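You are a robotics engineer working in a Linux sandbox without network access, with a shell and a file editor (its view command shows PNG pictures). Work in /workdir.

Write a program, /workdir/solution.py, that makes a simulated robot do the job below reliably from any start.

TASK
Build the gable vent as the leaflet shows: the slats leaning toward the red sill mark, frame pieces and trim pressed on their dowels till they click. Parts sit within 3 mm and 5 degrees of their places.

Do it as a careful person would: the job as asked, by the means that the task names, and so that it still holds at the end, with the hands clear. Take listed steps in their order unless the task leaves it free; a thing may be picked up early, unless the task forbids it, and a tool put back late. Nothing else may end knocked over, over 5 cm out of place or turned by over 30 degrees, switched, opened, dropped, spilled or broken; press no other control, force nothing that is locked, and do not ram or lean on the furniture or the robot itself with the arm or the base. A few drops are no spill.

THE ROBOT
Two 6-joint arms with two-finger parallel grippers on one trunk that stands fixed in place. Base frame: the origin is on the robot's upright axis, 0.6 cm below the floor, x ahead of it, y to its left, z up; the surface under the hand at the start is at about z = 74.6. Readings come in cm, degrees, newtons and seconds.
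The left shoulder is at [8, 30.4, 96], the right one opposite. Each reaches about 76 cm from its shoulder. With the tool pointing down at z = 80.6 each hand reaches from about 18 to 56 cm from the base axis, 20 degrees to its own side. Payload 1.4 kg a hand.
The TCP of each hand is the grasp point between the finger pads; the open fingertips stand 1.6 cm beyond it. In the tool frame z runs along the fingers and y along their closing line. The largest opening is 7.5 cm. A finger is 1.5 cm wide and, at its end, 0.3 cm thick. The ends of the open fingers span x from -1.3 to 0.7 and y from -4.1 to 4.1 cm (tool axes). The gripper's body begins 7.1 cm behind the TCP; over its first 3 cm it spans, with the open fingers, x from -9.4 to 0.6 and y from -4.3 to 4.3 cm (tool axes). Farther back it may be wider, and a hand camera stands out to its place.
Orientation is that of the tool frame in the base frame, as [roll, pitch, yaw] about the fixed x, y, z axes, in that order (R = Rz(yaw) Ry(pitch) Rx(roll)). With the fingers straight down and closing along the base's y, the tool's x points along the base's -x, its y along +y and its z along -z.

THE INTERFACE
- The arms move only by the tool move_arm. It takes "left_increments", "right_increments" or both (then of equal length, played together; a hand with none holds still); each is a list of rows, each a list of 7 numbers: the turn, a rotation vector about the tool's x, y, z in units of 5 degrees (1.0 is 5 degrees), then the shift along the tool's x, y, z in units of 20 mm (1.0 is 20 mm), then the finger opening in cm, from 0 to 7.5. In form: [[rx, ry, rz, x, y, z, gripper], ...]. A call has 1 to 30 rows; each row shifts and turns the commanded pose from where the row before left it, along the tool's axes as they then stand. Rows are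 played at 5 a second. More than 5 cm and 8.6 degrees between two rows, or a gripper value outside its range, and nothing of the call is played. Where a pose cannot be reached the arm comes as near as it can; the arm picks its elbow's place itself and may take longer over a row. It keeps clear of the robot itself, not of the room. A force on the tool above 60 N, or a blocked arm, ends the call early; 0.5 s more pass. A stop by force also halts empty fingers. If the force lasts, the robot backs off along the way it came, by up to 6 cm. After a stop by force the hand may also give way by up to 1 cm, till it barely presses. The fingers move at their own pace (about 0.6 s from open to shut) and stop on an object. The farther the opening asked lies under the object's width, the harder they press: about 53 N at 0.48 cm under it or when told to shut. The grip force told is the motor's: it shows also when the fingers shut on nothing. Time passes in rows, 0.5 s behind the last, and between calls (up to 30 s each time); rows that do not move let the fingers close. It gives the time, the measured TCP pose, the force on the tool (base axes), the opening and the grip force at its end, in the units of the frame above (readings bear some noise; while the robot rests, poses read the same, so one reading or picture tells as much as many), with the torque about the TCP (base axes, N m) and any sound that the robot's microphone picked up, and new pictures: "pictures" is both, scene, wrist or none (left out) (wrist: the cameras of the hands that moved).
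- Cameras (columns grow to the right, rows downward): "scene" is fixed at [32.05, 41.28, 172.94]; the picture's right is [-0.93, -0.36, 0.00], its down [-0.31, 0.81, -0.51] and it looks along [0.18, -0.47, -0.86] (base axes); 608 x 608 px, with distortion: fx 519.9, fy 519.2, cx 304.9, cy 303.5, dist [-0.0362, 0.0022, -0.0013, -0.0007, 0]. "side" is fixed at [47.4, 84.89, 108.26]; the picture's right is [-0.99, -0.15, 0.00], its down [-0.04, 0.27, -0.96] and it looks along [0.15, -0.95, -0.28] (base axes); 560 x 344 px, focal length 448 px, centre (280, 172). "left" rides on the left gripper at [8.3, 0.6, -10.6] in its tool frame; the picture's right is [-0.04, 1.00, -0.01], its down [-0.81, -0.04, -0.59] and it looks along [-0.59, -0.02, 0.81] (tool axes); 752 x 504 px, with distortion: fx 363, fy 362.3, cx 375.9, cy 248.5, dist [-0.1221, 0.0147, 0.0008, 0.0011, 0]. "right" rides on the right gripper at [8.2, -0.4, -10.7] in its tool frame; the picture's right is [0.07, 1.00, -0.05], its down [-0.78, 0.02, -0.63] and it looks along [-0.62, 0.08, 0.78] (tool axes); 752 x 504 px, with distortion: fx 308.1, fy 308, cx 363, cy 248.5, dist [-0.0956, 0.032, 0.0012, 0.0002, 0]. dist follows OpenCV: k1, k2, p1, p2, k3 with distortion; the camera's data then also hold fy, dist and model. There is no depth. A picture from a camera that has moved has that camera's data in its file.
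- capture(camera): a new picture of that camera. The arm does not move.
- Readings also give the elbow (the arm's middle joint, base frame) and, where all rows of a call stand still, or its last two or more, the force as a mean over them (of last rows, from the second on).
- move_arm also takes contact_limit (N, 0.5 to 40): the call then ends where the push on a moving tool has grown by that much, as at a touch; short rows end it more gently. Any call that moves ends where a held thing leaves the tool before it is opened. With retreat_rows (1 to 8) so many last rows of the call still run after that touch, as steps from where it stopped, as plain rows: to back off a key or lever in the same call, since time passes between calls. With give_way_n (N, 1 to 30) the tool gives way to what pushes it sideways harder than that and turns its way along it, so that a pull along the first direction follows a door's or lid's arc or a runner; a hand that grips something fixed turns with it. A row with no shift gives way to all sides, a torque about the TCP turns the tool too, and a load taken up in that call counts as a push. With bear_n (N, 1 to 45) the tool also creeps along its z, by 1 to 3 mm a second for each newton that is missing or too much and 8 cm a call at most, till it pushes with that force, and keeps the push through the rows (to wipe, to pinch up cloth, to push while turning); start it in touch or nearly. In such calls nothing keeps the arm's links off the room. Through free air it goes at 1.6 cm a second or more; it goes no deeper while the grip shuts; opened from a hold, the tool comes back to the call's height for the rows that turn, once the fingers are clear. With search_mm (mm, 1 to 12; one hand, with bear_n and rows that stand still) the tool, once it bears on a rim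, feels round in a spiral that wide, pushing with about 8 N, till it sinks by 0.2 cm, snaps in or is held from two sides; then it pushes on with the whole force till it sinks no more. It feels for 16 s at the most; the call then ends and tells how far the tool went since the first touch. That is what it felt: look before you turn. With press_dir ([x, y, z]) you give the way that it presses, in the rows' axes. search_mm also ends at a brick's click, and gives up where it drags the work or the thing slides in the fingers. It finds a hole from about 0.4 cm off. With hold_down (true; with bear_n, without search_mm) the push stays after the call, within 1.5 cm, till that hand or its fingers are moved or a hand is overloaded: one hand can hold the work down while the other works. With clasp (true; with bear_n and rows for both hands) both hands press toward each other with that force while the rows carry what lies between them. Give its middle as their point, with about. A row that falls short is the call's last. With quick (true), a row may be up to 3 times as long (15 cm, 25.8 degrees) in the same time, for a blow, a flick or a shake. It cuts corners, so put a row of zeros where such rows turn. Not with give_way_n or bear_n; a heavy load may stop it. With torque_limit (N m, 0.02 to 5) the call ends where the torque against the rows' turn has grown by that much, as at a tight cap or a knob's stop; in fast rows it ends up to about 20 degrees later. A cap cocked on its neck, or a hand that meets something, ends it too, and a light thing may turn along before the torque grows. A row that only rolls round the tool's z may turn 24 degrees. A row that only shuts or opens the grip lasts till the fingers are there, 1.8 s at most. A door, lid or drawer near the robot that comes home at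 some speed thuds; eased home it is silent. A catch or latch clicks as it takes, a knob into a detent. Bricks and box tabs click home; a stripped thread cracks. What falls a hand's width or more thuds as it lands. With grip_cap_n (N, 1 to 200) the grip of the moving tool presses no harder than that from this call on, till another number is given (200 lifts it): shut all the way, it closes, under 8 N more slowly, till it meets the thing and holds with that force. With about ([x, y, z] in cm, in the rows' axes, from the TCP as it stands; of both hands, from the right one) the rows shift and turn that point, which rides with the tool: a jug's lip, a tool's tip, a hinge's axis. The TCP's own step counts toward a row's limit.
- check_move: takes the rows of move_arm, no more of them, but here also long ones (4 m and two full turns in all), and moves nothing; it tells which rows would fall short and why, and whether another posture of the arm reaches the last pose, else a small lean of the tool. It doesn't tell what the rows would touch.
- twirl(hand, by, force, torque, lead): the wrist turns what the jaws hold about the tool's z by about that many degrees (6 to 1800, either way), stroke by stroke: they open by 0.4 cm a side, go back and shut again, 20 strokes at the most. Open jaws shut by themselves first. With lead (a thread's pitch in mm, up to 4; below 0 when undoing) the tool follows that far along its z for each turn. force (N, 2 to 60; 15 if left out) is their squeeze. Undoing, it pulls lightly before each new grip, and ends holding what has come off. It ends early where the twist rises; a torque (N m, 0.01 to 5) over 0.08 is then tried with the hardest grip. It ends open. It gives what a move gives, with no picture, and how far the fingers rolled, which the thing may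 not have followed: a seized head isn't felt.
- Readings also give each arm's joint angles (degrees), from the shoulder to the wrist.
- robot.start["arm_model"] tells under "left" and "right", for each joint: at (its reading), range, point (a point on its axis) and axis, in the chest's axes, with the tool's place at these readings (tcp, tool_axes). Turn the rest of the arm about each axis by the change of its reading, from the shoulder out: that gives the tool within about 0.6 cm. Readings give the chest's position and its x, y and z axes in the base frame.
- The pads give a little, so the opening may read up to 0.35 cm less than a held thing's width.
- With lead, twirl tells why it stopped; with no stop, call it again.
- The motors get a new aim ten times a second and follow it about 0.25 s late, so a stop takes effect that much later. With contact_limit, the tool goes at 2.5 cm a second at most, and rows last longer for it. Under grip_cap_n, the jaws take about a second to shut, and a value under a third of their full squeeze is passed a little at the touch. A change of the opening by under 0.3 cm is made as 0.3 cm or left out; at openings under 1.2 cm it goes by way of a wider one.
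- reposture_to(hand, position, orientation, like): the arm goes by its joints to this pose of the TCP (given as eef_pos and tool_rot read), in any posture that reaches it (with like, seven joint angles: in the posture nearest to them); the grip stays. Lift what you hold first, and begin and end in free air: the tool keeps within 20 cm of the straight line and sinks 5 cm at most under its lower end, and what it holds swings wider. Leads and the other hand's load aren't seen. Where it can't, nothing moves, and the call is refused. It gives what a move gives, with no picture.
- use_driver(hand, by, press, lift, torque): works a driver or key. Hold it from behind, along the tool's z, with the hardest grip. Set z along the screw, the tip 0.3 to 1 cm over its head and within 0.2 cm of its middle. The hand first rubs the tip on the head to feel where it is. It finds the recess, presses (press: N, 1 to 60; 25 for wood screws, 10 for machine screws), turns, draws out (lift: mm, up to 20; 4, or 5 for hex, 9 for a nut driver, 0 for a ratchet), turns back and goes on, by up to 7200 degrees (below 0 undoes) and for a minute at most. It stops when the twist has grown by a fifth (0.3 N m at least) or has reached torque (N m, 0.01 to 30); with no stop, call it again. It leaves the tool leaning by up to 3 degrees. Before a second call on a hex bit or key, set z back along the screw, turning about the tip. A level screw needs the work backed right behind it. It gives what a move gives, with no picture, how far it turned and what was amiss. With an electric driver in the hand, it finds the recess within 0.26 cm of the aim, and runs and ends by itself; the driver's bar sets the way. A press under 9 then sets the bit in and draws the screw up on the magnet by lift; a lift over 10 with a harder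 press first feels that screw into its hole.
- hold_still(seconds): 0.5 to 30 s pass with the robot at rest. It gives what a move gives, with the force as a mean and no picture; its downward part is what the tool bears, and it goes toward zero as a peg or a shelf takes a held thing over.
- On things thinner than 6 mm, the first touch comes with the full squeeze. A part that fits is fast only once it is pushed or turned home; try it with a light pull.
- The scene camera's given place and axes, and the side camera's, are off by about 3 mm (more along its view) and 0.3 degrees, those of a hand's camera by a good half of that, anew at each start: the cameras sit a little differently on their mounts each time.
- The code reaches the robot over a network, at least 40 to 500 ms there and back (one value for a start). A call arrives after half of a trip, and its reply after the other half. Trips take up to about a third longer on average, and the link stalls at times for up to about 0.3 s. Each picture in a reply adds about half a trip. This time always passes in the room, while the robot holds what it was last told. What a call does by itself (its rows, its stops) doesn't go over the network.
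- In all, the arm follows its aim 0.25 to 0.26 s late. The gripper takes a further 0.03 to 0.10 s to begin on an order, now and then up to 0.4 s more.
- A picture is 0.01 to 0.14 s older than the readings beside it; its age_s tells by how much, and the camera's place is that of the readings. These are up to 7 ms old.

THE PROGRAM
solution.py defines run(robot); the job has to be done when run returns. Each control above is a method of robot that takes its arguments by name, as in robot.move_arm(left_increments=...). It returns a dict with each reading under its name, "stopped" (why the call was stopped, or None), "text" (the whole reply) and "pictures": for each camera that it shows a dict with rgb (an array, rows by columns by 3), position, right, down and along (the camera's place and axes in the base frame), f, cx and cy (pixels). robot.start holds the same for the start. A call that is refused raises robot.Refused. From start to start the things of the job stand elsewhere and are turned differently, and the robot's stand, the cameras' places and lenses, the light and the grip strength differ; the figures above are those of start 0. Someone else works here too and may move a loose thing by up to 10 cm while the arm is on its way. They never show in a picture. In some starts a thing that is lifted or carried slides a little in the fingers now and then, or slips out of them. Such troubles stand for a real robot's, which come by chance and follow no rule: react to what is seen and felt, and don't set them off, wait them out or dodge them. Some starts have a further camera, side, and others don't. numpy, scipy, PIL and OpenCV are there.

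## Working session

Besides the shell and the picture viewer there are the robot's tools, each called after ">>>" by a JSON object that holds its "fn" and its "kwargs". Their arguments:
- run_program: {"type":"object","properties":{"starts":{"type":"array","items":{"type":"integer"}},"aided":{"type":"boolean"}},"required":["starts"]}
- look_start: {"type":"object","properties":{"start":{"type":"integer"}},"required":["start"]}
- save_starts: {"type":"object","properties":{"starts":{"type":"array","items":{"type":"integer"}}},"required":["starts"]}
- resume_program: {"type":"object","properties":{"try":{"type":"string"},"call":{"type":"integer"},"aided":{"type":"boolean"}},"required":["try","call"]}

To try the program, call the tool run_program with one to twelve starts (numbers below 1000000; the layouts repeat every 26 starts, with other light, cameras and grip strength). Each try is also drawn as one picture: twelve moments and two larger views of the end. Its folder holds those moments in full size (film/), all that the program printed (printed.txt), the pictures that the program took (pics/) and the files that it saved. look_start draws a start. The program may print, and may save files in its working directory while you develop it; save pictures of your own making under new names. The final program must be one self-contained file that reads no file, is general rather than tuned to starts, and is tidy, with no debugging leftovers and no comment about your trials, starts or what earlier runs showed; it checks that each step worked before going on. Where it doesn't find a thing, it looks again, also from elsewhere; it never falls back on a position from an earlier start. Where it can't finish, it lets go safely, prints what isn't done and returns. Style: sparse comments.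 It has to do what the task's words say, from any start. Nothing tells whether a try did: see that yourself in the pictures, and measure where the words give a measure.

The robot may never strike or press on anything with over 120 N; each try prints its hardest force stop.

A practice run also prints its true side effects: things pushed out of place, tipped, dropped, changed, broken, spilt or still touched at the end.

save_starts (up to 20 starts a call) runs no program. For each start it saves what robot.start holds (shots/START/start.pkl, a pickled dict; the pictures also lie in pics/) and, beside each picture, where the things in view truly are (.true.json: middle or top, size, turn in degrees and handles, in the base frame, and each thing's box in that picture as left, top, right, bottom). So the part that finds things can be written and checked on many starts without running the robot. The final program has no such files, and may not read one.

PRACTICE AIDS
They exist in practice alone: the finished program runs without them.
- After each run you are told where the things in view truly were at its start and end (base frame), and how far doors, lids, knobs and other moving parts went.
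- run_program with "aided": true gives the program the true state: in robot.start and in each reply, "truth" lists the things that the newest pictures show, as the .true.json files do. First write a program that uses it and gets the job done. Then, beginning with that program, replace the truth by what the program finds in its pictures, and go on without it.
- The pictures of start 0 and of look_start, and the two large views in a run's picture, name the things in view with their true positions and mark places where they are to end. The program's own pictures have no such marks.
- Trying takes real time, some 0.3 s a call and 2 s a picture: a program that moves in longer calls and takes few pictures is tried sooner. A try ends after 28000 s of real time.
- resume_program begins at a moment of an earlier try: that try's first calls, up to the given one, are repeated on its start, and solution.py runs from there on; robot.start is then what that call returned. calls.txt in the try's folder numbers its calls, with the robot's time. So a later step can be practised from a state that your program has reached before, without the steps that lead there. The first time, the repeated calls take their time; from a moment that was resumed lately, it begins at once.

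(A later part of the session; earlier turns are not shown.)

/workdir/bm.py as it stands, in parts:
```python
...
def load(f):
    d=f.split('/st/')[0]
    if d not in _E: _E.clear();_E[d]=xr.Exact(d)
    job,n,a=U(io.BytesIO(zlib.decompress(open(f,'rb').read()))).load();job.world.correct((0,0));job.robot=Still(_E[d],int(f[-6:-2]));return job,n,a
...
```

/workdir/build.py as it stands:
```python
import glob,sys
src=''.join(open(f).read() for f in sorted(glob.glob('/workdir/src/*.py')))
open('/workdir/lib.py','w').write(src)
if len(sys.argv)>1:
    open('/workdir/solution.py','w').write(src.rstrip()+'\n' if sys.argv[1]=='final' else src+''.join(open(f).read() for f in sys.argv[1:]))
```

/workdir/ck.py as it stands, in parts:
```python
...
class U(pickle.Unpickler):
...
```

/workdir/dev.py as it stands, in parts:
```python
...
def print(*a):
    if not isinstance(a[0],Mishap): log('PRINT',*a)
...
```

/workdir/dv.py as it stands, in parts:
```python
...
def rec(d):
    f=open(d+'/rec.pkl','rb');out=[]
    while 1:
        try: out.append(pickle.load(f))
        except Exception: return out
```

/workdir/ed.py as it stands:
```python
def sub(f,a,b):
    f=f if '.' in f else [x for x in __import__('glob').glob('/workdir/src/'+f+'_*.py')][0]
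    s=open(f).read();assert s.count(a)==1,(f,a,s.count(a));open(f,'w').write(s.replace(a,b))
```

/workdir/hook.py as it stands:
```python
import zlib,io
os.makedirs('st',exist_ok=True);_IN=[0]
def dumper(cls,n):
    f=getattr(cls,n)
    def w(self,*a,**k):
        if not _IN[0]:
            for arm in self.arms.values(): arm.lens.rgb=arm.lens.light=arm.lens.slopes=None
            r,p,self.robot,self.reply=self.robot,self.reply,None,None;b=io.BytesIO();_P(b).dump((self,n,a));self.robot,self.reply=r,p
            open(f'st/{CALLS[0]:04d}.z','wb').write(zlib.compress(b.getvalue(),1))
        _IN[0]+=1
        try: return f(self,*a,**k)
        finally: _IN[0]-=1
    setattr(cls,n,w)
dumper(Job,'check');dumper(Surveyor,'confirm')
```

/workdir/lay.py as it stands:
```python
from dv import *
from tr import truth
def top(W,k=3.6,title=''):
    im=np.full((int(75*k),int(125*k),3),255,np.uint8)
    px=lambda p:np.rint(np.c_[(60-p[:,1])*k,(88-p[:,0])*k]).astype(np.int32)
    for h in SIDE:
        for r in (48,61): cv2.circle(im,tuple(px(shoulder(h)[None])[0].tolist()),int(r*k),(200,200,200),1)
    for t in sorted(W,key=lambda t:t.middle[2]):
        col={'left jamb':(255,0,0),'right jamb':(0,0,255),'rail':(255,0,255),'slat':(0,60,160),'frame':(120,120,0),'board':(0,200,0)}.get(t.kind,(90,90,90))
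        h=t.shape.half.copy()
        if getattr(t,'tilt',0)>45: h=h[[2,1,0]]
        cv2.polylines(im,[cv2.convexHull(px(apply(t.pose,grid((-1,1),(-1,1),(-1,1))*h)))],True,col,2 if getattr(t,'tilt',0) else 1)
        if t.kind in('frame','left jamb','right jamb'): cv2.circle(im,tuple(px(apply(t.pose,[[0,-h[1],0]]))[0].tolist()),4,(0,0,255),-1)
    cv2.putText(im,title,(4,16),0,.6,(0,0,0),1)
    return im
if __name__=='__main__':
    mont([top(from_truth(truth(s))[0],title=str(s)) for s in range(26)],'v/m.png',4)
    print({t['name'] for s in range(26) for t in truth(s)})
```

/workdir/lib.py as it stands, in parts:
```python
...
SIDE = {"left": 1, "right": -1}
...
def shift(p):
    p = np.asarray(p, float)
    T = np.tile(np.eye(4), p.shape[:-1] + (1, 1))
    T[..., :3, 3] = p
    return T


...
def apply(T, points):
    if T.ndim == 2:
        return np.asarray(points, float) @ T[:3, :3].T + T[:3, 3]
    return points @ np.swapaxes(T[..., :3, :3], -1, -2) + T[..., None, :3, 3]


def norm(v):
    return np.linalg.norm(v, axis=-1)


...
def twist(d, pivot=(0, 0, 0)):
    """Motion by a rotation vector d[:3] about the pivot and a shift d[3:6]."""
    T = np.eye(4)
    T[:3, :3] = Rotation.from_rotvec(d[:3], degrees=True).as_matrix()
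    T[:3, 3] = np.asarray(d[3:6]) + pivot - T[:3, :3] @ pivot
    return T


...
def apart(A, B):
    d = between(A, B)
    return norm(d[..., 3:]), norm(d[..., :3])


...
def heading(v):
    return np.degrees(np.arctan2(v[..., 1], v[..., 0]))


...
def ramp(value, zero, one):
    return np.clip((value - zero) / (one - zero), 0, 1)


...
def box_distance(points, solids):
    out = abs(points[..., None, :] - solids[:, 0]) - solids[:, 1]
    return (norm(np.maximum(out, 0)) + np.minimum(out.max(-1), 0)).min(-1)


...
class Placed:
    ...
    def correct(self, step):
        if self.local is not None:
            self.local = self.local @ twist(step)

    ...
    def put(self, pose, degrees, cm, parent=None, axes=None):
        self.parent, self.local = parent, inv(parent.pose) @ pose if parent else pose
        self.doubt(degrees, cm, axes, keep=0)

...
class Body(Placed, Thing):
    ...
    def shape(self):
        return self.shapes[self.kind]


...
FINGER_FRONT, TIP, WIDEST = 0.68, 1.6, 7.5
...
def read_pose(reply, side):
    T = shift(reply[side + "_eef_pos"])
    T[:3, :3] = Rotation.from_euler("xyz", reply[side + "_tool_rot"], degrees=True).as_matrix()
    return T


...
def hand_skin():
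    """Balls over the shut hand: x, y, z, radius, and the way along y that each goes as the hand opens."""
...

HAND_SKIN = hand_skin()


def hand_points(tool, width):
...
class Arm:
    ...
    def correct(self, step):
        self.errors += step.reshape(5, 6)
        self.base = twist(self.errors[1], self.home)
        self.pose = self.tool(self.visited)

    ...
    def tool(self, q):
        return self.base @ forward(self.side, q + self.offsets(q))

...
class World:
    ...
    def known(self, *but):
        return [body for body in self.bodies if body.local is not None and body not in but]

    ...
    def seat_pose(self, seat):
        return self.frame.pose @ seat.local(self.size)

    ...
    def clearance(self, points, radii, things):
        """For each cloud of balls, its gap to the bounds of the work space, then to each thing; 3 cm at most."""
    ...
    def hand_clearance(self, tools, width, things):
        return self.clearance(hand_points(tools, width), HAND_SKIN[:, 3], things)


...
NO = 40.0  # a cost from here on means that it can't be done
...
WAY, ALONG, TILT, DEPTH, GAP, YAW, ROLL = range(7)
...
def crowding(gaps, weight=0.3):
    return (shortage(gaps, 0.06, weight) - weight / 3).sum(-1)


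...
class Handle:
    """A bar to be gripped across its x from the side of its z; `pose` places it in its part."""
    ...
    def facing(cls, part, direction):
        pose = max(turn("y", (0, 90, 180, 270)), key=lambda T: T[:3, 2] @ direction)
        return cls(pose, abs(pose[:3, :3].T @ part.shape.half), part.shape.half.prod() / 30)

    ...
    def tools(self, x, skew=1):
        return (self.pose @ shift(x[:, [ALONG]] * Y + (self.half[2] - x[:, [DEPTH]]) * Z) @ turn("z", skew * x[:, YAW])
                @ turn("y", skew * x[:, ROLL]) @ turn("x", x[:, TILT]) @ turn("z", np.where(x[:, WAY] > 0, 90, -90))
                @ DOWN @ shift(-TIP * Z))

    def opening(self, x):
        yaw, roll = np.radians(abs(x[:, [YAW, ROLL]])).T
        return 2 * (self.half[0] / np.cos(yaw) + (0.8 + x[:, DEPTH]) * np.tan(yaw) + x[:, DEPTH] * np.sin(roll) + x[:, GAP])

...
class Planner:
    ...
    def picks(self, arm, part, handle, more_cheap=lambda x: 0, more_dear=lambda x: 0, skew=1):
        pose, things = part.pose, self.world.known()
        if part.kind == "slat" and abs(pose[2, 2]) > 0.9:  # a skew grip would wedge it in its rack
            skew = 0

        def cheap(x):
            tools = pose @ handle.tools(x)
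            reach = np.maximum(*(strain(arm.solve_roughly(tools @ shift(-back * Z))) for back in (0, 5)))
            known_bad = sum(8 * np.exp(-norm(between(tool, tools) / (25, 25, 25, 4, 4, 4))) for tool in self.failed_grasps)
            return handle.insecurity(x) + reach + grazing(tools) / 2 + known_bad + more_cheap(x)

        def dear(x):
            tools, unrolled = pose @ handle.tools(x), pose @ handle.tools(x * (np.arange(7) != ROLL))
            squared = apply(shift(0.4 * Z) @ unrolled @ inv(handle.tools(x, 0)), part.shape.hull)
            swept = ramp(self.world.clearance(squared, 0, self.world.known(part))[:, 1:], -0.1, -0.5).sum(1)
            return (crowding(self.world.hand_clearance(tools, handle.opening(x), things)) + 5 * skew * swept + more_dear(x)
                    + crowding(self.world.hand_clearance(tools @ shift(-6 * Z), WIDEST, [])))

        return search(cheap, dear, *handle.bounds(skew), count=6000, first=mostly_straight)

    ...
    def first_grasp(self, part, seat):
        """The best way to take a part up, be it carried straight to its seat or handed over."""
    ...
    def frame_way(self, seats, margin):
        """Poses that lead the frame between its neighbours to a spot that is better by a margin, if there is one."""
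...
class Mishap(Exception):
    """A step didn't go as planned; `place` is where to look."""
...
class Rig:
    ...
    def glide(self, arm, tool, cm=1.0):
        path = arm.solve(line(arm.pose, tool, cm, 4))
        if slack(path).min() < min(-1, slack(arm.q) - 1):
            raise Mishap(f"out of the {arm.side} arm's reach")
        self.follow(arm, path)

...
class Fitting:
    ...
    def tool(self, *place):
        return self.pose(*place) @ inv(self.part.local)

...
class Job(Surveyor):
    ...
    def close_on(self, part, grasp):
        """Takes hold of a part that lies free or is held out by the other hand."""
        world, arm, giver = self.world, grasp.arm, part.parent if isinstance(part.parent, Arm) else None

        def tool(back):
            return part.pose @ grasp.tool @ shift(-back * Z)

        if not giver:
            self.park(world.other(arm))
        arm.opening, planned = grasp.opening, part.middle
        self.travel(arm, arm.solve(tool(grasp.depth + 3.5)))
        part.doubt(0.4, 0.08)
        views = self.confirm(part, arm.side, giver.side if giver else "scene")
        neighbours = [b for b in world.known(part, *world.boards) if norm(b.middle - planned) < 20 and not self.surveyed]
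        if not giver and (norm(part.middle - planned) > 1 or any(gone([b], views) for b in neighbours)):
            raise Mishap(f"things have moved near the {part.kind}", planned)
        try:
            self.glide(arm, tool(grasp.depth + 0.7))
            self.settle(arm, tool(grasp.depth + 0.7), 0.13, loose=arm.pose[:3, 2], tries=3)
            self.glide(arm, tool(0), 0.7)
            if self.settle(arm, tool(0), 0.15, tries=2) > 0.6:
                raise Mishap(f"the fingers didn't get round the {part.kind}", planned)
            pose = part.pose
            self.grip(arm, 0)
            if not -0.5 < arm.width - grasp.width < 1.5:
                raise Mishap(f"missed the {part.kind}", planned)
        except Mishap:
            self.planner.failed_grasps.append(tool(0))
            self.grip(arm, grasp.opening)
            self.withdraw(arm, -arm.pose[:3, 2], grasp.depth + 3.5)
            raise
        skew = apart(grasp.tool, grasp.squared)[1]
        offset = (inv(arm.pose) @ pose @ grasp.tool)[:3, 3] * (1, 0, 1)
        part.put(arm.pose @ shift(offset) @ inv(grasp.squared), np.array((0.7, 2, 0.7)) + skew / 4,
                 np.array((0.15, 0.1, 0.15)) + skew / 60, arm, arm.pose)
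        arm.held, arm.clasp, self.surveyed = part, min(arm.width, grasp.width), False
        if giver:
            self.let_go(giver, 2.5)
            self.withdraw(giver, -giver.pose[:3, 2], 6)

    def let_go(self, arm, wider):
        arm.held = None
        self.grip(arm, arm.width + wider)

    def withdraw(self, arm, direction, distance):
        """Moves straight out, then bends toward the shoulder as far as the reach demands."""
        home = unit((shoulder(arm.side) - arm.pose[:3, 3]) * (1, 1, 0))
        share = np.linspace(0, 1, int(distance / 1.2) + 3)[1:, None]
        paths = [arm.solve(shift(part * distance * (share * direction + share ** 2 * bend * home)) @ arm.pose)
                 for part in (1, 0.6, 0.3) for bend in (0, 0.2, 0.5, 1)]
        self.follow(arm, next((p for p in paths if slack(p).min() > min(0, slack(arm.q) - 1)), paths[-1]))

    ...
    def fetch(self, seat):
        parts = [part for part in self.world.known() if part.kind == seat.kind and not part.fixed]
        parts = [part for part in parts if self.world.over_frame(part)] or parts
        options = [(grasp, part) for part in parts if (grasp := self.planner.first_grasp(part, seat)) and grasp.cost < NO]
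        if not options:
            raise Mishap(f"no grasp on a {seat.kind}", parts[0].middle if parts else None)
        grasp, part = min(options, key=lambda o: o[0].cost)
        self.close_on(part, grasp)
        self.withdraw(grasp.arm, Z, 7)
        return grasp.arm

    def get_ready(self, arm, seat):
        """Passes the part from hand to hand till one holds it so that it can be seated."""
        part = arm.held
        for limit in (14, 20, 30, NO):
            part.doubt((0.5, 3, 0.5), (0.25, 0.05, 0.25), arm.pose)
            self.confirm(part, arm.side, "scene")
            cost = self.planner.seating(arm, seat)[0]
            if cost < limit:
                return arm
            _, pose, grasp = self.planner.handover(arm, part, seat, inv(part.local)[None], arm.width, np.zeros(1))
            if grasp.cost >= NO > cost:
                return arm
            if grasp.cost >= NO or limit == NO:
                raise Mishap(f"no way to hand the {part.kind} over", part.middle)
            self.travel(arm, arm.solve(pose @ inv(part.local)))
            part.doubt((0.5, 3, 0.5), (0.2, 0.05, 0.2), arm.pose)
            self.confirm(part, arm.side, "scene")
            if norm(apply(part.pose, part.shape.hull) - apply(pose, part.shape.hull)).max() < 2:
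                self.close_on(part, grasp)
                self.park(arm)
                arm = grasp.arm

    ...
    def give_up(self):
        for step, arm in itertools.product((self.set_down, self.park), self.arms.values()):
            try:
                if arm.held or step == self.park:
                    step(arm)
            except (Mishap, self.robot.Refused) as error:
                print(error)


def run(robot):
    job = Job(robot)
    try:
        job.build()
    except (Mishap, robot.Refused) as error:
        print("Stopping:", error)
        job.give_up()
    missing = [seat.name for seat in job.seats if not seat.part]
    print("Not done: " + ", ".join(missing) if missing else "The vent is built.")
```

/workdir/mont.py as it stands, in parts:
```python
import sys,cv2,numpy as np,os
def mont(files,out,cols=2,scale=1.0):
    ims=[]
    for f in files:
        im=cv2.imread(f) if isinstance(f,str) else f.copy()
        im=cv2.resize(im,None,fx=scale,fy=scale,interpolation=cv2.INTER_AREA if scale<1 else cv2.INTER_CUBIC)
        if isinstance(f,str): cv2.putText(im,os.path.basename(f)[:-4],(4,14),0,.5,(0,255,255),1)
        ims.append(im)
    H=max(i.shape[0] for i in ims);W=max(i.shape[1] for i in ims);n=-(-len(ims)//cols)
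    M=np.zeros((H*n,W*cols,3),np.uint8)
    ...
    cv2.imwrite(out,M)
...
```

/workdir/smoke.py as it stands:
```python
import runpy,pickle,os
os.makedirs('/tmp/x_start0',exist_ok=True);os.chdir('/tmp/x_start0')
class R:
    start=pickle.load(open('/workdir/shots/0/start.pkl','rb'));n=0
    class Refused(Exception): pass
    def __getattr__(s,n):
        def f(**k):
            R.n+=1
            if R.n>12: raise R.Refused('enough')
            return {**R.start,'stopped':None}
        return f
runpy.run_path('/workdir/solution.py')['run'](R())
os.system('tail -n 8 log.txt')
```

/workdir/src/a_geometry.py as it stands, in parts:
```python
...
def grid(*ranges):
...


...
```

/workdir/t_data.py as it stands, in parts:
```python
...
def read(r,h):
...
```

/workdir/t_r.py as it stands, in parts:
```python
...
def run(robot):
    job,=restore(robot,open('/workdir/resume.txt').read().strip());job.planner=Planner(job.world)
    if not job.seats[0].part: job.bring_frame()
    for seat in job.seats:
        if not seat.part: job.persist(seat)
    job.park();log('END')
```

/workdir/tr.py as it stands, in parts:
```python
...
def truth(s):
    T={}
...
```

```bash
cd /workdir && cat lb && ls runs | tail -12 && grep -n "missed the frame" -B12 -A3 runs/028_start24/log.txt | cut -c1-170 | head -70
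```

```text
#!/bin/bash
# brief log of the newest run: seats, mishaps
n=${1:-$(ls /workdir/runs | tail -1 | cut -c1-3)}
for d in /workdir/runs/${n}_start${2:-*}; do python3 - $d ${3:-9} <<'P'
import sys,re
o='== '+sys.argv[1].split('/')[-1];n=0;lim=int(sys.argv[2])
for l in open(sys.argv[1]+'/log.txt'):
    w=l.split()
    if len(w)<2: continue
    if w[1]=='CHECKPOINT': o+=f' {w[0]}:'+''.join(x[:2] for x in w[2:])
    elif w[1]=='FRAME': o+='('+w[2]+')'
    elif w[1]=='offs': o+='.'
    elif w[1]=='close_on': o+='<'+l.split('G(')[1][0]+l.split(' c')[-1].split('.')[0]
    elif w[1]=='press': o+='p'
    elif w[1]=='TRACE': o+='T' if w[2]=='True' else 't'
    elif w[1]=='found': o+='f'
    elif w[1]=='set_down': o+='v'
    elif w[1]=='END': o+=f' END{w[0]}'
    elif 'heard' in l: o+='!' if 'snap' in l else '['+l.split(':',1)[1].strip()+']'
    elif w[1]=='!!' and ('out of reach' in l or 'stop' in l): pass
    elif w[1] in('MISHAP','PRINT','CRASH','!!') or not w[0].isdigit() or 'NONE' in l:
        n+=1;o+=' BUILT' if 'is built' in l else '\n  '+' '.join(w).replace('MISHAP ','')[-150:]+' |' if n<lim or w[1]!='MISHAP' else 'M'
print(o)
P
done
027_start4
027_start6
028_start10
028_start11
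028_start14
028_start16
028_start17
028_start24
028_start3
028_start4
028_start8
028_start9
89- 40   see r bo79/102 fr78/106 
90- 40   see r sl74/101 fr76/312 
91- 40   see r bo75/114 fr78/122 
92- 40 sz-0.000 off[ 0.07 -0.05 -0.19] edge[ 0.99 -0.12 32.4 ] fr73 bo49 bo48 le69 ri73 ra83 ra72 sl84 sl83 sl85 sl83 sl82 lo83 lo82 sh80 sh81
93- 40 CHECKPOINT surveyed
94- 40 bring_frame 
95- 40  frame_grasp  -> G(r c8.5 [ 1.  -1.  19.   0.4  0.3  0.   0. ])  4.1s
96- 40  close_on frame@[ 65 -14  75] G(r c8.5 [ 1.  -1.  19.   0.4  0.3  0.   0. ])
97- 44   see r ra79/149 FR68/279 
98- 44   see s bo52/130 le73/104 FR64/144 [ 0.12  0.01 -0.09 -0.01  0.04 -0.03]
99- 46   settle 0.06/0.13 in 1
100- 49   settle 0.51/0.15 in 2
101: 52   MISHAP missed the frame
102- 52 survey 
103- 55  see s bo52/130 le72/104 fr68/147 
104- 58  see l fr64/296 
--
109- 69   see s bo52/130 le72/104 fr68/148 
110- 69   see l fr64/296 
111- 69   see l fr71/250 
112- 69   see r ri83/119 bo61/103 fr75/279 
113- 69   see r fr74/288 
114- 69 bring_frame 
115- 69  frame_grasp  -> G(r c14.3 [ 0.6 -3.5 14.   0.5  0.3  0.   0. ])  4.4s
116- 69  close_on frame@[ 65 -14  75] G(r c14.3 [ 0.6 -3.5 14.   0.5  0.3  0.   0. ])
117- 73   see r ra80/122 FR53/364 
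118- 73   see s bo52/130 le73/104 FR65/144 [-0.13  0.01 -0.01 -0.    0.03  0.05]
119- 75   settle 0.12/0.13 in 1
120- 78   settle 0.59/0.15 in 2
121: 81   MISHAP missed the frame
122- 81 survey 
123- 84  see s bo53/130 le73/104 fr70/148 
124- 88  see l fr68/298 
```

```bash
cd /workdir && cat dv.py | head -60; python3 - <<'P'
import dv,numpy as np
R=dv.rec('runs/028_start24')
for r in R:
    if 44<=r[0]<=52 or 73<=r[0]<=81 or 102<=r[0]<=112:
        d=r[3]
        if r[1]=='move_arm': print(r[0],r[1],np.round(d['right_eef_pos'],2),np.round(d['right_tool_rot'],1),d['right_width'],d['right_contact_force'],r[2].get('right_increments',[[0]*7])[-1][-1])
P
sed -n 124,150p runs/028_start24/log.txt | cut -c1-150
```

```text
import os;os.environ['OPENBLAS_NUM_THREADS']='1'
import json,pickle,glob,time
from lib import *
from scipy.optimize import least_squares
from mont import mont
np.set_printoptions(precision=2,suppress=True,linewidth=170)
def pic(f):
    c=json.load(open(f+'.json'));c['rgb']=cv2.imread(f+'.png')[...,::-1].copy();return c
def load(f): return View(pic(f))
def draw(v,things,others=(),k=1,crop=False,sp=5,mask=True):
    im=v.rgb[...,::-1].copy()
    if mask: im[v.blocked>0]=im[v.blocked>0]//2+np.uint8([70,0,0])
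    im=cv2.resize(im,None,fx=k,fy=k,interpolation=cv2.INTER_CUBIC);al=[]
    for i,t in enumerate(things):
        uv=(v.project(outline(v,t,[o for o in (*things,*others) if o is not t],sp/k)[0])+.5)*k-.5;al+=list(uv)
        col={'left jamb':(255,0,0),'right jamb':(0,0,255),'rail':(255,0,255),'slat':(0,255,0),'frame':(255,255,0),'board':(0,255,255),'sign':(0,255,255)}.get(t.kind,(255,100,0))
        for p in uv: cv2.circle(im,tuple(np.rint(p*16).astype(int)),12,col,-1,cv2.LINE_AA,4)
    if crop and al:
        a=np.maximum(np.min(al,0)-20,0).astype(int);b=(np.max(al,0)+20).astype(int);im=im[a[1]:b[1],a[0]:b[0]]
    return im
NAMES={'screened back frame':'frame','cedar slat':'slat','frame rail':'rail','slat board':'board','jamb board':'board'}
def from_truth(T,s=None):
    if s is None: s=[t for t in T if t['name'][:3]=='scr'][0]['size'][1]/28
    S={k:v.scaled(s) for k,v in SHAPES.items()};out=[]
    for t in T:
        k=NAMES.get(t['name'],t['name'])
        if k not in S: continue
        P=shift(t['centre'])@turn('z',t['yaw']+(90 if k in('rail','slat','short trim') else 0))
        if t['tilt']<45:
            if k in('frame','rail','left jamb','right jamb'): P=P@shift((0,0,-.51*s))
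            if k=='board': P=P@shift((0,0,-1.95*s))@turn('z',180*(P[0,1]<0))
        th=Thing(k,S[k],P);th.tilt=t['tilt'];out.append(th)
    return out,s
def rec(d):
    f=open(d+'/rec.pkl','rb');out=[]
    while 1:
        try: out.append(pickle.load(f))
        except Exception: return out
45 move_arm [ 59.42 -20.98  77.69] [-179.4   19.3  158.6] 4.7 [-8.7, -1.2, 0.2] 4.65251006625173
46 move_arm [ 59.59 -20.84  77.68] [-179.6   19.5  158.6] 4.7 [-10.7, -1.6, 1.3] 4.65251006625173
47 move_arm [ 59.84 -20.84  77.18] [-179.8   19.4  158.9] 4.7 [-9.2, -0.9, 2.2] 4.65251006625173
48 move_arm [ 59.84 -20.86  77.14] [-179.7   19.4  158.8] 4.72 [-6.0, -1.0, 3.9] 4.65251006625173
49 move_arm [ 59.83 -20.88  77.11] [-179.7   19.4  158.8] 4.7 [-5.3, -0.6, 5.8] 4.65251006625173
50 move_arm [ 60.13 -20.95  77.12] [-179.7   20.1  158.6] 0.0 [-0.8, -0.4, 4.8] 0.0
51 move_arm [ 60.17 -20.87  77.26] [-179.8   20.1  158.7] 4.66 [0.4, -0.3, -0.1] 4.65251006625173
52 move_arm [ 59.12 -20.47  79.46] [-179.7   20.1  158.7] 4.66 [9.0, 1.7, -1.1] 4.65251006625173
74 move_arm [ 57.06 -20.14  77.59] [-179.2   13.6  158.5] 4.66 [-9.3, -2.0, 0.8] 4.649578821217781
75 move_arm [ 57.55 -20.2   77.69] [-179.8   14.5  158.7] 4.66 [-3.1, -1.0, -0.2] 4.649578821217781
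76 move_arm [ 57.85 -20.2   77.15] [-179.9   14.8  158.7] 4.66 [-8.2, -1.5, 2.4] 4.649578821217781
77 move_arm [ 57.84 -20.2   77.12] [179.9  14.6 158.6] 4.66 [-8.0, -0.6, 3.8] 4.649578821217781
78 move_arm [ 57.84 -20.22  77.08] [180.   14.7 158.6] 4.66 [-0.3, 1.3, 6.3] 4.649578821217781
79 move_arm [ 57.84 -20.37  77.08] [-179.8   14.7  158.7] 0.0 [-2.9, 0.1, 5.9] 0.0
80 move_arm [ 57.78 -20.32  77.1 ] [-179.7   14.7  158.8] 4.64 [-6.2, -1.5, 0.9] 4.649578821217781
81 move_arm [ 56.53 -20.19  79.25] [-178.7   13.5  159.3] 4.64 [-1.1, -0.5, -1.4] 4.649578821217781
104 move_arm [52.78 -9.59 77.67] [ 179.8   11.8 -111.5] 5.29 [2.4, 0.5, 1.3] 5.28201174026854
105 move_arm [52.98 -9.49 77.74] [-179.8   11.9 -111.4] 5.29 [-7.8, -3.9, 0.6] 5.28201174026854
106 move_arm [53.21 -9.25 77.14] [-179.5   12.3 -111.2] 5.29 [-0.9, -1.3, 0.7] 5.28201174026854
107 move_arm [53.13 -9.19 76.44] [-179.9   11.8 -111.2] 5.29 [-2.5, -1.8, 0.6] 5.28201174026854
108 move_arm [53.13 -9.2  76.44] [-179.5   12.3 -111.3] 5.29 [7.4, 4.1, -1.4] 5.28201174026854
109 move_arm [53.12 -9.21 76.44] [-179.4   12.2 -111.3] 3.38 [4.0, 1.1, -0.1] 0.0
110 move_arm [ 36.35 -16.79  76.41] [-179.9   12.1  -43.9] 3.38 [-5.1, -0.3, 0.0] 0.0
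111 move_arm [ 36.33 -16.75  76.42] [-179.9   12.2  -43.9] 5.29 [0.0, -0.6, -0.1] 5.28201174026854
112 move_arm [ 36.8  -17.55  84.95] [179.1  12.4 -44.2] 5.29 [-0.7, -0.2, -2.2] 5.28201174026854
 88  see l fr68/298 
 91  see l fr68/298 
 95  see r fr72/347 
 98  see r fr77/308 
 99  take_stock 
 99   see s bo53/130 le73/104 fr71/148 
 99   see l fr68/298 
 99   see l fr68/298 
 99   see r fr72/347 
 99   see r fr77/308 
 99 bring_frame 
 99  frame_grasp  -> G(r c15.8 [ 0.5 -0.5 11.4  0.5  0.9  0.   0. ])  4.0s
 99  close_on frame@[ 65 -14  75] G(r c15.8 [ 0.5 -0.5 11.4  0.5  0.9  0.   0. ])
103   see r FR71/286 
103   see s bo54/130 le73/104 FR65/121 [-0.01 -0.05 -0.   -0.04 -0.    0.02]
105   settle 0.05/0.13 in 1
108   settle 0.22/0.15 in 2
115  see r bo41/32 FR76/305 
115  see s bo53/130 le72/104 FR74/114 [-0.   -0.    0.13 -0.28  0.11  0.  ]
115  frame_grasp  -> G(r c4.9 [-0.9 -0.   0.1  0.5  0.8  0.   0. ])  4.1s
115  close_on frame@[45 -8 75] G(r c4.9 [-0.9 -0.   0.1  0.5  0.8  0.   0. ])
119   see r FR70/321 
119   see s bo53/130 le73/104 FR70/108 [-0.08  0.18 -0.11  0.04 -0.03 -0.  ]
120   settle 0.03/0.13 in 0
121   settle 0.14/0.15 in 0
128  see r bo57/125 sl84/101 FR75/340 
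128  see s bo53/130 le72/104 FR70/117 [-0.01  0.    0.12  0.32  0.27 -0.  ]
```

```bash
cd /workdir && cp -r src /tmp/src_ctx8_start && cat ck.py gw.py; grep -n "close_on rail" -A8 runs/028_start8/log.txt | head -24 | cut -c1-170; cat > lf.py <<'P'
# lift lag statistics
import sys,dv,glob
from lib import *
out=[]
for d in sorted(glob.glob(sys.argv[1])):
    R=[r for r in dv.rec(d) if r[1]=='move_arm']
    for a,b in zip(R,R[1:]):
        for s in SIDE:
            k=s+'_increments'
            if k in a[2] and k in b[2] and a[2][k][-1][-1]==0 and not np.any(np.array(a[2][k])[:,:6]) and a[3][s+'_width']>.3:
                T=P0=read_pose(a[3],s)
                for row in b[2][k]: T=T@twist(np.array(row[:6])*(5,5,5,2,2,2))
                P1=read_pose(b[3],s)
                if T[2,3]-P0[2,3]>3: out.append((round(T[2,3]-P1[2,3],2),round(norm((T-P1)[:2,3]),2),d[5:],b[0],b[3][s+'_width'],b[3][s+'_contact_force'][2]))
out.sort()
print(len(out),np.percentile([o[0] for o in out],[1,10,50,90,99]));[print(o) for o in out[-8:]]
P
python3 lf.py 'runs/02[5678]_*'
```

```text
from dv import *
import lib,sys
class U(pickle.Unpickler):
    def persistent_load(s,n): return getattr(lib,n)
def ck(run,s,n=None):
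    fs=sorted(glob.glob(f'runs/{run}_start{s}/ck_*.pkl'),key=lambda f:(f[:9],-int(f.split('ck_')[1][:-4])))
    return U(open(f'runs/{run}_start{s}/ck_{n}.pkl' if n else fs[-1],'rb')).load()[0]
# widths at closing and after the next move, against the part's nearest dimension
from dv import *
import sys,re,tr
R=[]
for d in sorted(glob.glob(sys.argv[1])):
    C={c:(n,k,r) for c,n,k,r in rec(d)};sz=from_truth(tr.truth(int(d.split('start')[-1])%26))[1]
    for l in open(d+'/log.txt'):
        m=re.match(r'\s*(\d+)\s+close_on (.*)@.* G\((.) c\S+ \[(.*)\]\)',l)
        if not m: continue
        s={'l':'left','r':'right'}[m[3]];x=np.array(m[4].split(),float);key=s+'_increments'
        for c in range(int(m[1])+1,int(m[1])+22):
            if c in C and key in C[c][1] and C[c][1][key][-1][-1]==0:
                r=C[c][2];w=r[s+'_width'];dims=np.array([4.04,3.39]) if m[2]=='frame' else 2*SHAPES[m[2]].half[[0,2]];dim=min(dims*sz,key=lambda v:abs(v-w))
                n=next((C[j] for j in range(c+1,c+2) if j in C and key in C[j][1]),None)
                R.append((w-dim,n[2][s+'_width']-dim if n else np.nan,n[2][s+'_eef_pos'][2]-r[s+'_eef_pos'][2] if n else np.nan,x[5],x[6],d[5:],c,m[2]));break
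A=np.array([r[:3] for r in R if r[7]!='frame']);print(len(A),np.nanpercentile(A,(1,5,50,95,99),axis=0).T)
for r in R:
    if abs(r[0])>.22 or abs(r[1])>.22 or r[2]<5.5 and r[7]!='frame': print(np.round(r[:5],2),*r[5:])
172:164   close_on rail@[ 59 -33  77] G(r c6.4 [-0.4  0.6 17.7  2.4  1.3  1.1  7.2])
173-168    see r ra82/135 sl73/125 bo73/108 fr69/41 RA84/115 
174-168    see s fr52/89 ri40/60 RA65/22 [-0.01 -0.1  -0.15 -0.    0.01  0.09]
175-169    settle 0.06/0.13 in 0
176-170    settle 0.15/0.15 in 0
177-172  get_ready R >head rail
178-175   see r ra32/142 sl3/94 sh42/40 fr33/41 RA81/75 
179-175   see s bo28/90 sh41/42 sh12/41 sl40/35 sl33/35 ra36/34 fr43/90 ri41/50 RA35/12 [-2.26  1.69  0.32 -0.31 -0.05 -0.08]
180-175   seating 2.1 rel 0.0
317 [-0.17  0.59  1.44  2.2   3.34]
(np.float64(2.57), np.float64(0.28), '028_start10', 67, 2.32, -4.7)
(np.float64(2.66), np.float64(0.59), '028_start4', 783, 3.74, -4.7)
(np.float64(2.91), np.float64(0.64), '028_start10', 275, 4.82, -3.5)
(np.float64(2.95), np.float64(0.42), '026_start0', 221, 0.0, -0.6)
(np.float64(3.42), np.float64(0.46), '028_start4', 148, 2.21, -1.0)
(np.float64(3.79), np.float64(0.77), '027_start24', 128, 2.2, -3.3)
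(np.float64(5.14), np.float64(1.76), '026_start4', 519, 0.68, -5.6)
(np.float64(5.53), np.float64(0.45), '028_start8', 172, 2.53, -12.3)
```

```bash
cd /workdir && cat > /tmp/e.py <<'P'
from ed import sub
sub('g','''    def insecurity(self, x):''','''    def swept(self, x):
        """Points that the fingers pass as they close, in tool axes."""
        pads = grid((-0.5, FINGER_FRONT), np.linspace(-1, 1, 14), (TIP, 0.6, -0.6))
        share, points = (abs(pads[:, 1]) * 13 - 1) / 12, np.tile(pads, (len(x), 1, 1))
        points[..., 0] += np.minimum(pads[:, 0], 0) * 2 * (TIP - pads[:, 2])
        points[..., 1] = np.sign(pads[:, 1]) * (np.outer(self.opening(x) / 2, share) + (self.half[0] + 0.15) * (1 - share))
        return points

    def insecurity(self, x):''')
sub('g','''                + (5 / np.maximum(from_lens - 1.5, 0.5)) ** 2 + NO''','''                + (0.45 / x[:, GAP]) ** 2 + (5 / np.maximum(from_lens - 1.5, 0.5)) ** 2 + NO''')
P
python3 - < /tmp/e.py; sed -n 1,60p src/a_geometry.py; cat fm.py; ls -d runs/02[3-8]*
```

```text
"""Builds the gable vent: jambs, rails, slats, long trims, short trims. Units: cm, degrees, newtons."""
import contextlib
import copy
import itertools

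import cv2
import numpy as np
from scipy.ndimage import grey_erosion
from scipy.spatial.transform import Rotation

# ---------------------------------------------------------------- geometry

X, Y, Z = np.eye(3)
SIDE = {"left": 1, "right": -1}
OTHER = {"left": "right", "right": "left"}


def shift(p):
    p = np.asarray(p, float)
    T = np.tile(np.eye(4), p.shape[:-1] + (1, 1))
    T[..., :3, 3] = p
    return T


def turn(axis, angle):
    a = np.radians(np.asarray(angle, float))
    i, j = {"x": (1, 2), "y": (2, 0), "z": (0, 1)}[axis]
    T = np.tile(np.eye(4), a.shape + (1, 1))
    T[..., i, i] = T[..., j, j] = np.cos(a)
    T[..., j, i] = np.sin(a)
    T[..., i, j] = -np.sin(a)
    return T


def inv(T):
    out = np.array(T)
    out[..., :3, :3] = np.swapaxes(T[..., :3, :3], -1, -2)
    out[..., :3, 3] = -np.einsum("...ji,...j->...i", T[..., :3, :3], T[..., :3, 3])
    return out


def apply(T, points):
    if T.ndim == 2:
        return np.asarray(points, float) @ T[:3, :3].T + T[:3, 3]
    return points @ np.swapaxes(T[..., :3, :3], -1, -2) + T[..., None, :3, 3]


def norm(v):
    return np.linalg.norm(v, axis=-1)


def unit(v):
    return v / (norm(v)[..., None] + 1e-12)


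def twist(d, pivot=(0, 0, 0)):
    """Motion by a rotation vector d[:3] about the pivot and a shift d[3:6]."""
    T = np.eye(4)
    T[:3, :3] = Rotation.from_rotvec(d[:3], degrees=True).as_matrix()
    T[:3, 3] = np.asarray(d[3:6]) + pivot - T[:3, :3] @ pivot
from ck import *
import lay
def sim(a):
    run,s=a;f=min(glob.glob(f'runs/{run}_start{s}/ck_*.pkl'),key=lambda f:int(f.split('ck_')[1][:-4]));job=U(open(f,'rb')).load()[0];w=job.world;w.correct((0,0));P=job.planner=lib.Planner(w);o=f'{s}:';ims=[];ghost=[]
    for k in range(6):
        t=time.process_time();way=P.frame_way(job.seats,.5);t1=time.process_time()
        o+=f' ({w.frame.middle[0]:.0f},{w.frame.middle[1]:.0f},{heading(w.frame.pose[:2,0]):.0f})c{P.spot_cost(w.frame.pose[None],job.seats)[0]:.0f}'
        if not len(way): break
        g,part=P.frame_grasp(way)
        if not g: o+=' NOGRASP';break
        o+=f' [{g.arm.side[0]} c{g.cost:.0f} {len(part)}/{len(way)} room{P.side_room(part).min():.1f} {t1-t:.0f}+{time.process_time()-t1:.0f}s]'
        ghost+=[w.frame.at(p) for p in part[::3]];w.frame.local=part[-1]
    return o,lay.top(w.known()+ghost,title=str(s))
if __name__=='__main__':
    import multiprocessing as mp
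    R=mp.Pool(2).map(sim,[(sys.argv[1],s) for s in sys.argv[2:]]);print('\n'.join(r[0] for r in R));mont([r[1] for r in R],'v/m.png',4)
runs/023_start13
runs/023_start18
runs/023_start21
runs/024_start13
runs/024_start18
runs/024_start21
runs/025_start21
runs/026_start0
runs/026_start1
runs/026_start2
runs/026_start3
runs/026_start4
runs/026_start5
runs/026_start6
runs/026_start7
runs/027_start12
runs/027_start15
runs/027_start16
runs/027_start21
runs/027_start24
runs/027_start3
runs/027_start4
runs/027_start6
runs/028_start10
runs/028_start11
runs/028_start14
runs/028_start16
runs/028_start17
runs/028_start24
runs/028_start3
runs/028_start4
runs/028_start8
runs/028_start9
```

```bash
cd /workdir && cat > /tmp/e.py <<'P'
from ed import sub
import re
s=open('src/g_plan.py').read()
a=s.index('    def swept(self, x):');b=s.index('    def insecurity')
open('src/g_plan.py','w').write(s[:a]+'''    def closing_way(self, x):
        """Points that the pads pass as they close, in tool axes."""
        across = np.linspace(self.half[0] + 0.15, self.opening(x) / 2, 7).T
        return (np.hstack([across, -across])[..., None, None] * Y + PAD).reshape(len(x), -1, 3)

'''+s[b:])
sub('d','''HAND_SKIN = hand_skin()
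''','''HAND_SKIN = hand_skin()
PAD = np.array([(x, 0, z) for z in np.arange(TIP, -2, -0.8) for x in np.arange(FINGER_FRONT, z - 2.2, -0.6)])
''')
sub('g','''            swept = ramp(self.world.clearance(squared, 0, self.world.known(part))[:, 1:], -0.1, -0.5).sum(1)
            return (crowding(self.world.hand_clearance(tools, handle.opening(x), things)) + 5 * skew * swept + more_dear(x)
                    + crowding(self.world.hand_clearance(tools @ shift(-6 * Z), WIDEST, [])))
''','''            swept = ramp(world.clearance(squared, 0, others)[:, 1:], -0.1, -0.5).sum(1)
            pads = handle.closing_way(x)
            caught = np.c_[world.clearance(apply(tools, pads), 0, others)[:, 1:],
                           box_distance(apply(handle.tools(x, 0), pads), part.shape.solids)].min(1) < 0.05
            return (crowding(world.hand_clearance(tools, handle.opening(x), [part, *others])) + 5 * skew * swept + NO * caught
                    + crowding(world.hand_clearance(tools @ shift(-6 * Z), WIDEST, [])) + more_dear(x))
''')
sub('g','''        pose, things = part.pose, self.world.known()
''','''        world, pose, others = self.world, part.pose, self.world.known(part)
''')
sub('j','''            if not -0.5 < arm.width - grasp.width < 1.5:
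''','''            if not -0.5 < arm.width - grasp.width < 0.35 + skew / 20:
''')
sub('j','''        skew = apart(grasp.tool, grasp.squared)[1]
''','')
sub('j','''        arm.opening, planned = grasp.opening, part.middle
''','''        arm.opening, planned, skew = grasp.opening, part.middle, apart(grasp.tool, grasp.squared)[1]
''')
sub('j','''        self.withdraw(grasp.arm, Z, 7)
        return grasp.arm
''','''        self.lift(grasp.arm, grasp)
        return grasp.arm

    def lift(self, arm, grasp):
        """Takes the held part up, or puts it back if something else comes along."""
        part, start, pose = arm.held, arm.pose, arm.held.pose
        for rise in (7,) if arm.width < grasp.width + 0.25 else (1.8, 6):
            self.withdraw(arm, Z, rise)
            if arm.width > grasp.width + 0.35 or (arm.tool(arm.goal) - arm.pose)[2, 3] > 3:
                self.glide(arm, start, 0.5)
                part.put(pose, 3, 0.5)
                self.let_go(arm, grasp.opening - arm.width)
                self.withdraw(arm, -arm.pose[:3, 2], grasp.depth + 3.5)
                self.planner.failed_grasps.append(start)
                raise Mishap(f"the {part.kind} doesn't come free", pose[:3, 3])
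''')
sub('j','''            if grasp.cost >= NO > cost:
''','''            if (grasp.cost >= NO or limit == NO) and cost < NO + 12:
''')
sub('j','''            except (Mishap, self.robot.Refused) as error:
                print(error)
''','''            except Exception as error:
                print(error)
''')
sub('j','''    except (Mishap, robot.Refused) as error:
''','''    except Exception as error:
''')
P
python3 - < /tmp/e.py
cat > pk.py <<'P'
# first-grasp costs on surveyed states
from ck import *
def first(s):
    for d in sorted(glob.glob(f'runs/0*_start{s}'))[::-1]:
        fs=glob.glob(d+'/ck_*.pkl')
        if fs: return min(fs,key=lambda f:int(f.split('ck_')[1][:-4]))
def sim(s):
    f=first(s)
    try: job=U(open(f,'rb')).load()[0]
    except Exception as e: return f'{s} {f} {e}'
    w=job.world;w.correct((0,0));P=job.planner=lib.Planner(w);o=f'{s}:'
    way=P.frame_way(job.seats,.5)
    if len(way): w.frame.local=way[-1]
    t=time.process_time()
    for i in (0,1,2,4,9,11):
        seat=job.seats[i];o+=' '+seat.kind[:2]
        for p in w.known():
            if p.kind==seat.kind:
                g=P.first_grasp(p,seat);o+=f' {g.cost:.0f}' if g else ' -'
    return o+f' {time.process_time()-t:.0f}s'
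if __name__=='__main__':
    import multiprocessing as mp
    for r in mp.Pool(2).imap(sim,sys.argv[1:]): print(r,flush=True)
P
cp lib.py /tmp/lib_old.py; python3 pk.py 1 2 3 4 5 8 9 10 11 12 14 16 17 21 24 > /tmp/old.txt; python3 build.py dev.py hook.py;  python3 pk.py 1 2 3 4 5 8 9 10 11 12 14 16 17 21 24 > /tmp/new.txt; paste -d'\n' /tmp/old.txt /tmp/new.txt
```

```text
1: le 3 ri 10 ra 7 23 sl 3 3 3 4 4 lo 4 5 sh 8 24 9s
1: le 3 ri 11 ra 7 24 sl 3 3 3 4 4 lo 4 5 sh 8 68 19s
2: le 18 ri 5 ra 8 9 sl 3 3 3 3 3 lo 4 4 sh 16 7 11s
2: le 18 ri 5 ra 9 9 sl 3 3 4 3 3 lo 5 4 sh 16 7 22s
3: le 11 ri 17 ra 4 4 sl 3 3 3 3 2 lo 5 5 sh 5 8 9s
3: le 12 ri 19 ra 5 4 sl 3 3 3 3 3 lo 5 5 sh 5 8 17s
4: le 4 ri 10 ra 13 16 sl 3 4 2 3 4 lo 10 6 sh 11 11 9s
4: le 4 ri 10 ra 13 17 sl 3 4 3 3 4 lo 10 6 sh 11 11 18s
5: le 3 ri 16 ra 16 6 sl 3 3 3 3 3 lo 5 5 sh 9 9 10s
5: le 3 ri 18 ra 17 7 sl 3 3 3 4 3 lo 5 5 sh 9 10 21s
8: le 4 ri 11 ra 6 25 sl 3 3 3 3 2 lo 5 5 sh 5 5 11s
8: le 4 ri 11 ra 7 26 sl 3 3 3 3 2 lo 5 6 sh 6 5 21s
9: le 3 ri 4 ra 6 13 sl 3 3 3 3 2 lo 5 4 sh 8 7 10s
9: le 3 ri 4 ra 6 14 sl 3 3 3 3 3 lo 5 4 sh 8 8 20s
10: le 5 ri 3 ra 22 24 sl 3 2 3 3 3 lo 4 5 sh 21 16 13s
10: le 5 ri 4 ra 22 26 sl 3 3 3 3 3 lo 5 5 sh 22 17 25s
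11: le 16 ri 9 ra 3 19 sl 3 2 3 3 3 lo 4 5 sh 4 7 10s
11: le 19 ri 9 ra 4 19 sl 3 3 3 4 3 lo 5 5 sh 5 7 18s
12: le 3 ri 4 ra 16 13 sl 2 3 3 3 2 lo 4 4 sh 6 6 11s
12: le 3 ri 4 ra 16 13 sl 3 3 3 3 3 lo 5 4 sh 6 6 19s
14: le 3 ri 14 ra 6 28 sl 3 3 3 3 3 lo 5 5 sh 7 8 12s
14: le 3 ri 15 ra 6 28 sl 3 3 3 3 3 lo 5 5 sh 7 8 22s
16: le 12 ri 7 ra 3 30 sl 3 3 2 3 2 lo 5 5 sh 6 6 10s
16: le 12 ri 8 ra 3 32 sl 3 3 3 3 3 lo 5 5 sh 6 7 19s
17: le 19 ri 19 ra 7 33 sl 3 3 3 3 3 lo 6 5 sh 10 15 14s
17: le 19 ri 18 ra 7 35 sl 3 3 3 4 3 lo 8 5 sh 10 15 24s
21: le 4 ri 8 ra 29 19 sl 3 3 3 3 2 lo 4 4 sh 27 22 13s
21: le 4 ri 8 ra 29 18 sl 3 3 3 3 3 lo 4 4 sh 27 23 22s
24: le 4 ri 12 ra 7 15 sl 3 3 3 3 3 lo 6 15 sh 11 5 9s
24: le 4 ri 13 ra 7 19 sl 3 3 3 3 3 lo 7 16 sh 11 5 19s
```

```bash
cd /workdir && python3 - <<'P'
s=open('pk.py').read()
a=s.index('    for i in (0,1');b=s.index("    return o+f' {time")
s=s[:a]+'''    for seat in job.seats:
        G=[(g.cost,i,p) for i,p in enumerate(w.known()) if p.kind==seat.kind and not p.fixed and (g:=P.first_grasp(p,seat))]
        if not G: o+=' NONE';continue
        c,_,p=min(G);o+=f' {seat.kind[:2]}{c:.0f}';p.put(w.seat_pose(seat),.1,.1,w.frame);p.fixed=True
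'''+s[b:]
open('pk.py','w').write(s)
P
python3 pk.py 1 8 10 14 16 17 21 2; python3 smoke.py
```

```text
1: le3 ri10 ra7 ra19 sl3 sl3 sl3 sl5 sl6 lo5 lo16 sh7 sh69 46s
8: le4 ri11 ra8 ra16 sl3 sl3 sl3 sl3 sl6 lo6 lo13 sh5 sh4 52s
10: le5 ri3 ra21 ra19 sl3 sl3 sl3 sl3 sl7 lo5 lo9 sh22 sh8 57s
14: le3 ri15 ra6 ra15 sl3 sl3 sl3 sl3 sl7 lo5 lo7 sh7 sh8 49s
16: le12 ri7 ra3 ra30 sl3 sl3 sl3 sl3 sl6 lo6 lo12 sh5 sh7 50s
17: le20 ri19 ra7 ra23 sl3 sl3 sl3 sl3 sl7 lo6 lo9 sh9 sh5 49s
21: le5 ri7 ra18 ra4 sl3 sl3 sl3 sl3 sl6 lo5 lo7 sh26 sh4 52s
2: le19 ri5 ra10 ra4 sl3 sl3 sl3 sl3 sl6 lo5 lo5 sh8 sh12 51s
  6  see s fr72/147 
  9  see l fr62/101 
 12 PRINT Stopping: enough
 12 give_up 
 12  PRINT enough
 12  PRINT enough
 12 PRINT Not done: left jamb, right jamb, head rail, sill rail, slat 5, slat 4, slat 3, slat 2, slat 1, left trim, right trim, head trim, sill trim
 12 END 1s 2cpu MB 143
```

```bash
cd /workdir && cat > /tmp/t.py <<'P'
from pk import *
import lay
f=first(1);print(f);job=U(open(f,'rb')).load()[0];w=job.world;w.correct((0,0));P=lib.Planner(w)
print(w.farthest)
for p in w.known():
    if p.kind in('short trim','board','rail'): print(p.kind,p.middle,heading(p.pose[:2,0]),p.pose[2,:3])
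for p in w.known():
  if p.kind=='short trim':
    h=Handle.facing(p,p.pose[2,:3])
    for k in range(3):
        x,c=P.picks(w.arms['right'],p,h);print(x[0],c[:3],(c<40).sum())
cv2.imwrite('v/m.png',cv2.resize(lay.top(w.known(),title='1'),None,fx=2,fy=2))
P
python3 - < /tmp/t.py; grep "close_on short" runs/026_start1/log.txt
```

```text
runs/026_start1/ck_40.pkl
75.84178984496863
board [ 50.67 -33.48  74.29] -98.46063453091294 [0. 0. 1.]
board [46.78 32.04 74.26] -73.04877091923767 [-0. -0.  1.]
rail [ 57.65 -30.98  77.16] -176.79867942344515 [-0.01  0.    1.  ]
rail [ 66.8  -26.35  75.75] -45.733526509165394 [-1.    0.    0.01]
short trim [ 40.54 -42.96  75.43] 112.48425513547735 [-0.03 -0.01  1.  ]
short trim [ 67.96 -38.59  75.17] 161.9418732813487 [0.14 0.02 0.99]
[-0.27  0.53 -1.2   0.91  1.3   0.   -0.  ] [3.51 3.51 3.52] 831
[-0.64  0.36  1.    0.94  1.3  -0.    0.  ] [3.55 3.55 3.55] 818
[-0.88  1.32  1.57  0.98  1.29  0.    0.  ] [3.62 3.65 3.66] 819
[  0.76   5.27 -42.22   0.91   0.57 -29.45  -0.  ] [54.48 54.52 54.66] 0
[ -0.55   5.35 -51.88   0.79   1.3  -40.31   0.14] [53.84 54.01 54.24] 0
[  1.     5.35 -40.41   0.76   0.88 -23.94   0.05] [54.61 54.88 54.89] 0
594   close_on short trim@[ 41 -43  76] G(r c6.0 [ -0.5  -0.  -19.1   0.8   0.9  -0.    0. ])
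647   close_on short trim@[ 68 -39  75] G(r c24.2 [ -0.6   4.6 -59.5   0.8   0.4 -32.5   0. ])
685   close_on short trim@[44  9 89] G(l c8.4 [-0.7  1.4 27.6  0.9  1.   0.   0. ])
```

View /workdir/v/m.png

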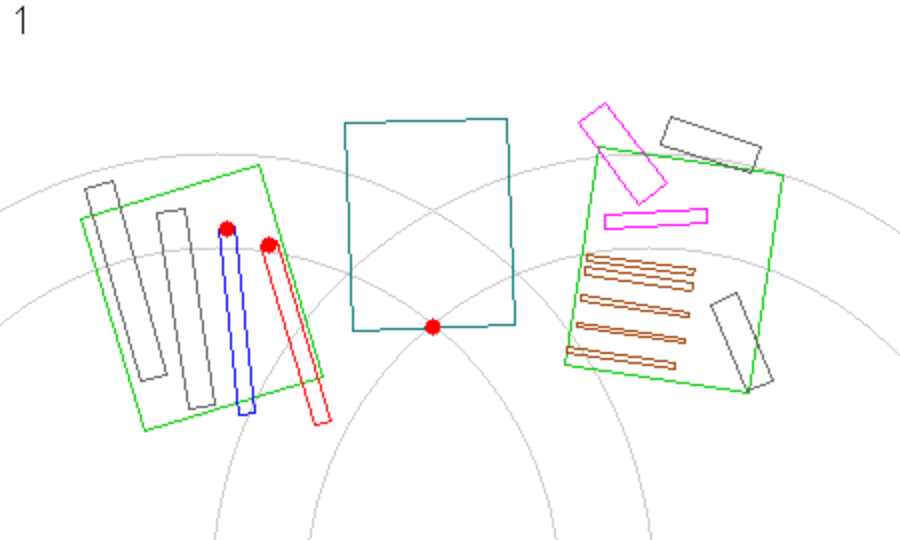

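```bash
cd /workdir && cat > /tmp/e.py <<'P'
from ed import sub
sub('g','''                           box_distance(apply(handle.tools(x, 0), pads), part.shape.solids)].min(1) < 0.05
            return (crowding(world.hand_clearance(tools, handle.opening(x), [part, *others])) + 5 * skew * swept + NO * caught
                    + crowding(world.hand_clearance(tools @ shift(-6 * Z), WIDEST, [])) + more_dear(x))
''','''                           box_distance(apply(handle.tools(x, 0), pads), part.shape.solids)].min(1)
            return (crowding(world.hand_clearance(tools, handle.opening(x), [part, *others])) + more_dear(x)
                    + crowding(world.hand_clearance(tools @ shift(-6 * Z), WIDEST, []))
                    + 5 * skew * swept + 16 * ramp(caught, 0.1, -0.1))
''')
P
python3 - < /tmp/e.py; python3 build.py dev.py hook.py; python3 pk.py 1 8; python3 smoke.py | tail -2
```

```text
1: le3 ri10 ra7 ra19 sl3 sl3 sl3 sl5 sl6 lo5 lo16 sh7 sh29 45s
8: le4 ri11 ra8 ra16 sl3 sl3 sl3 sl3 sl6 lo6 lo13 sh5 sh4 51s
 12 PRINT Not done: left jamb, right jamb, head rail, sill rail, slat 5, slat 4, slat 3, slat 2, slat 1, left trim, right trim, head trim, sill trim
 12 END 1s 2cpu MB 152
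```

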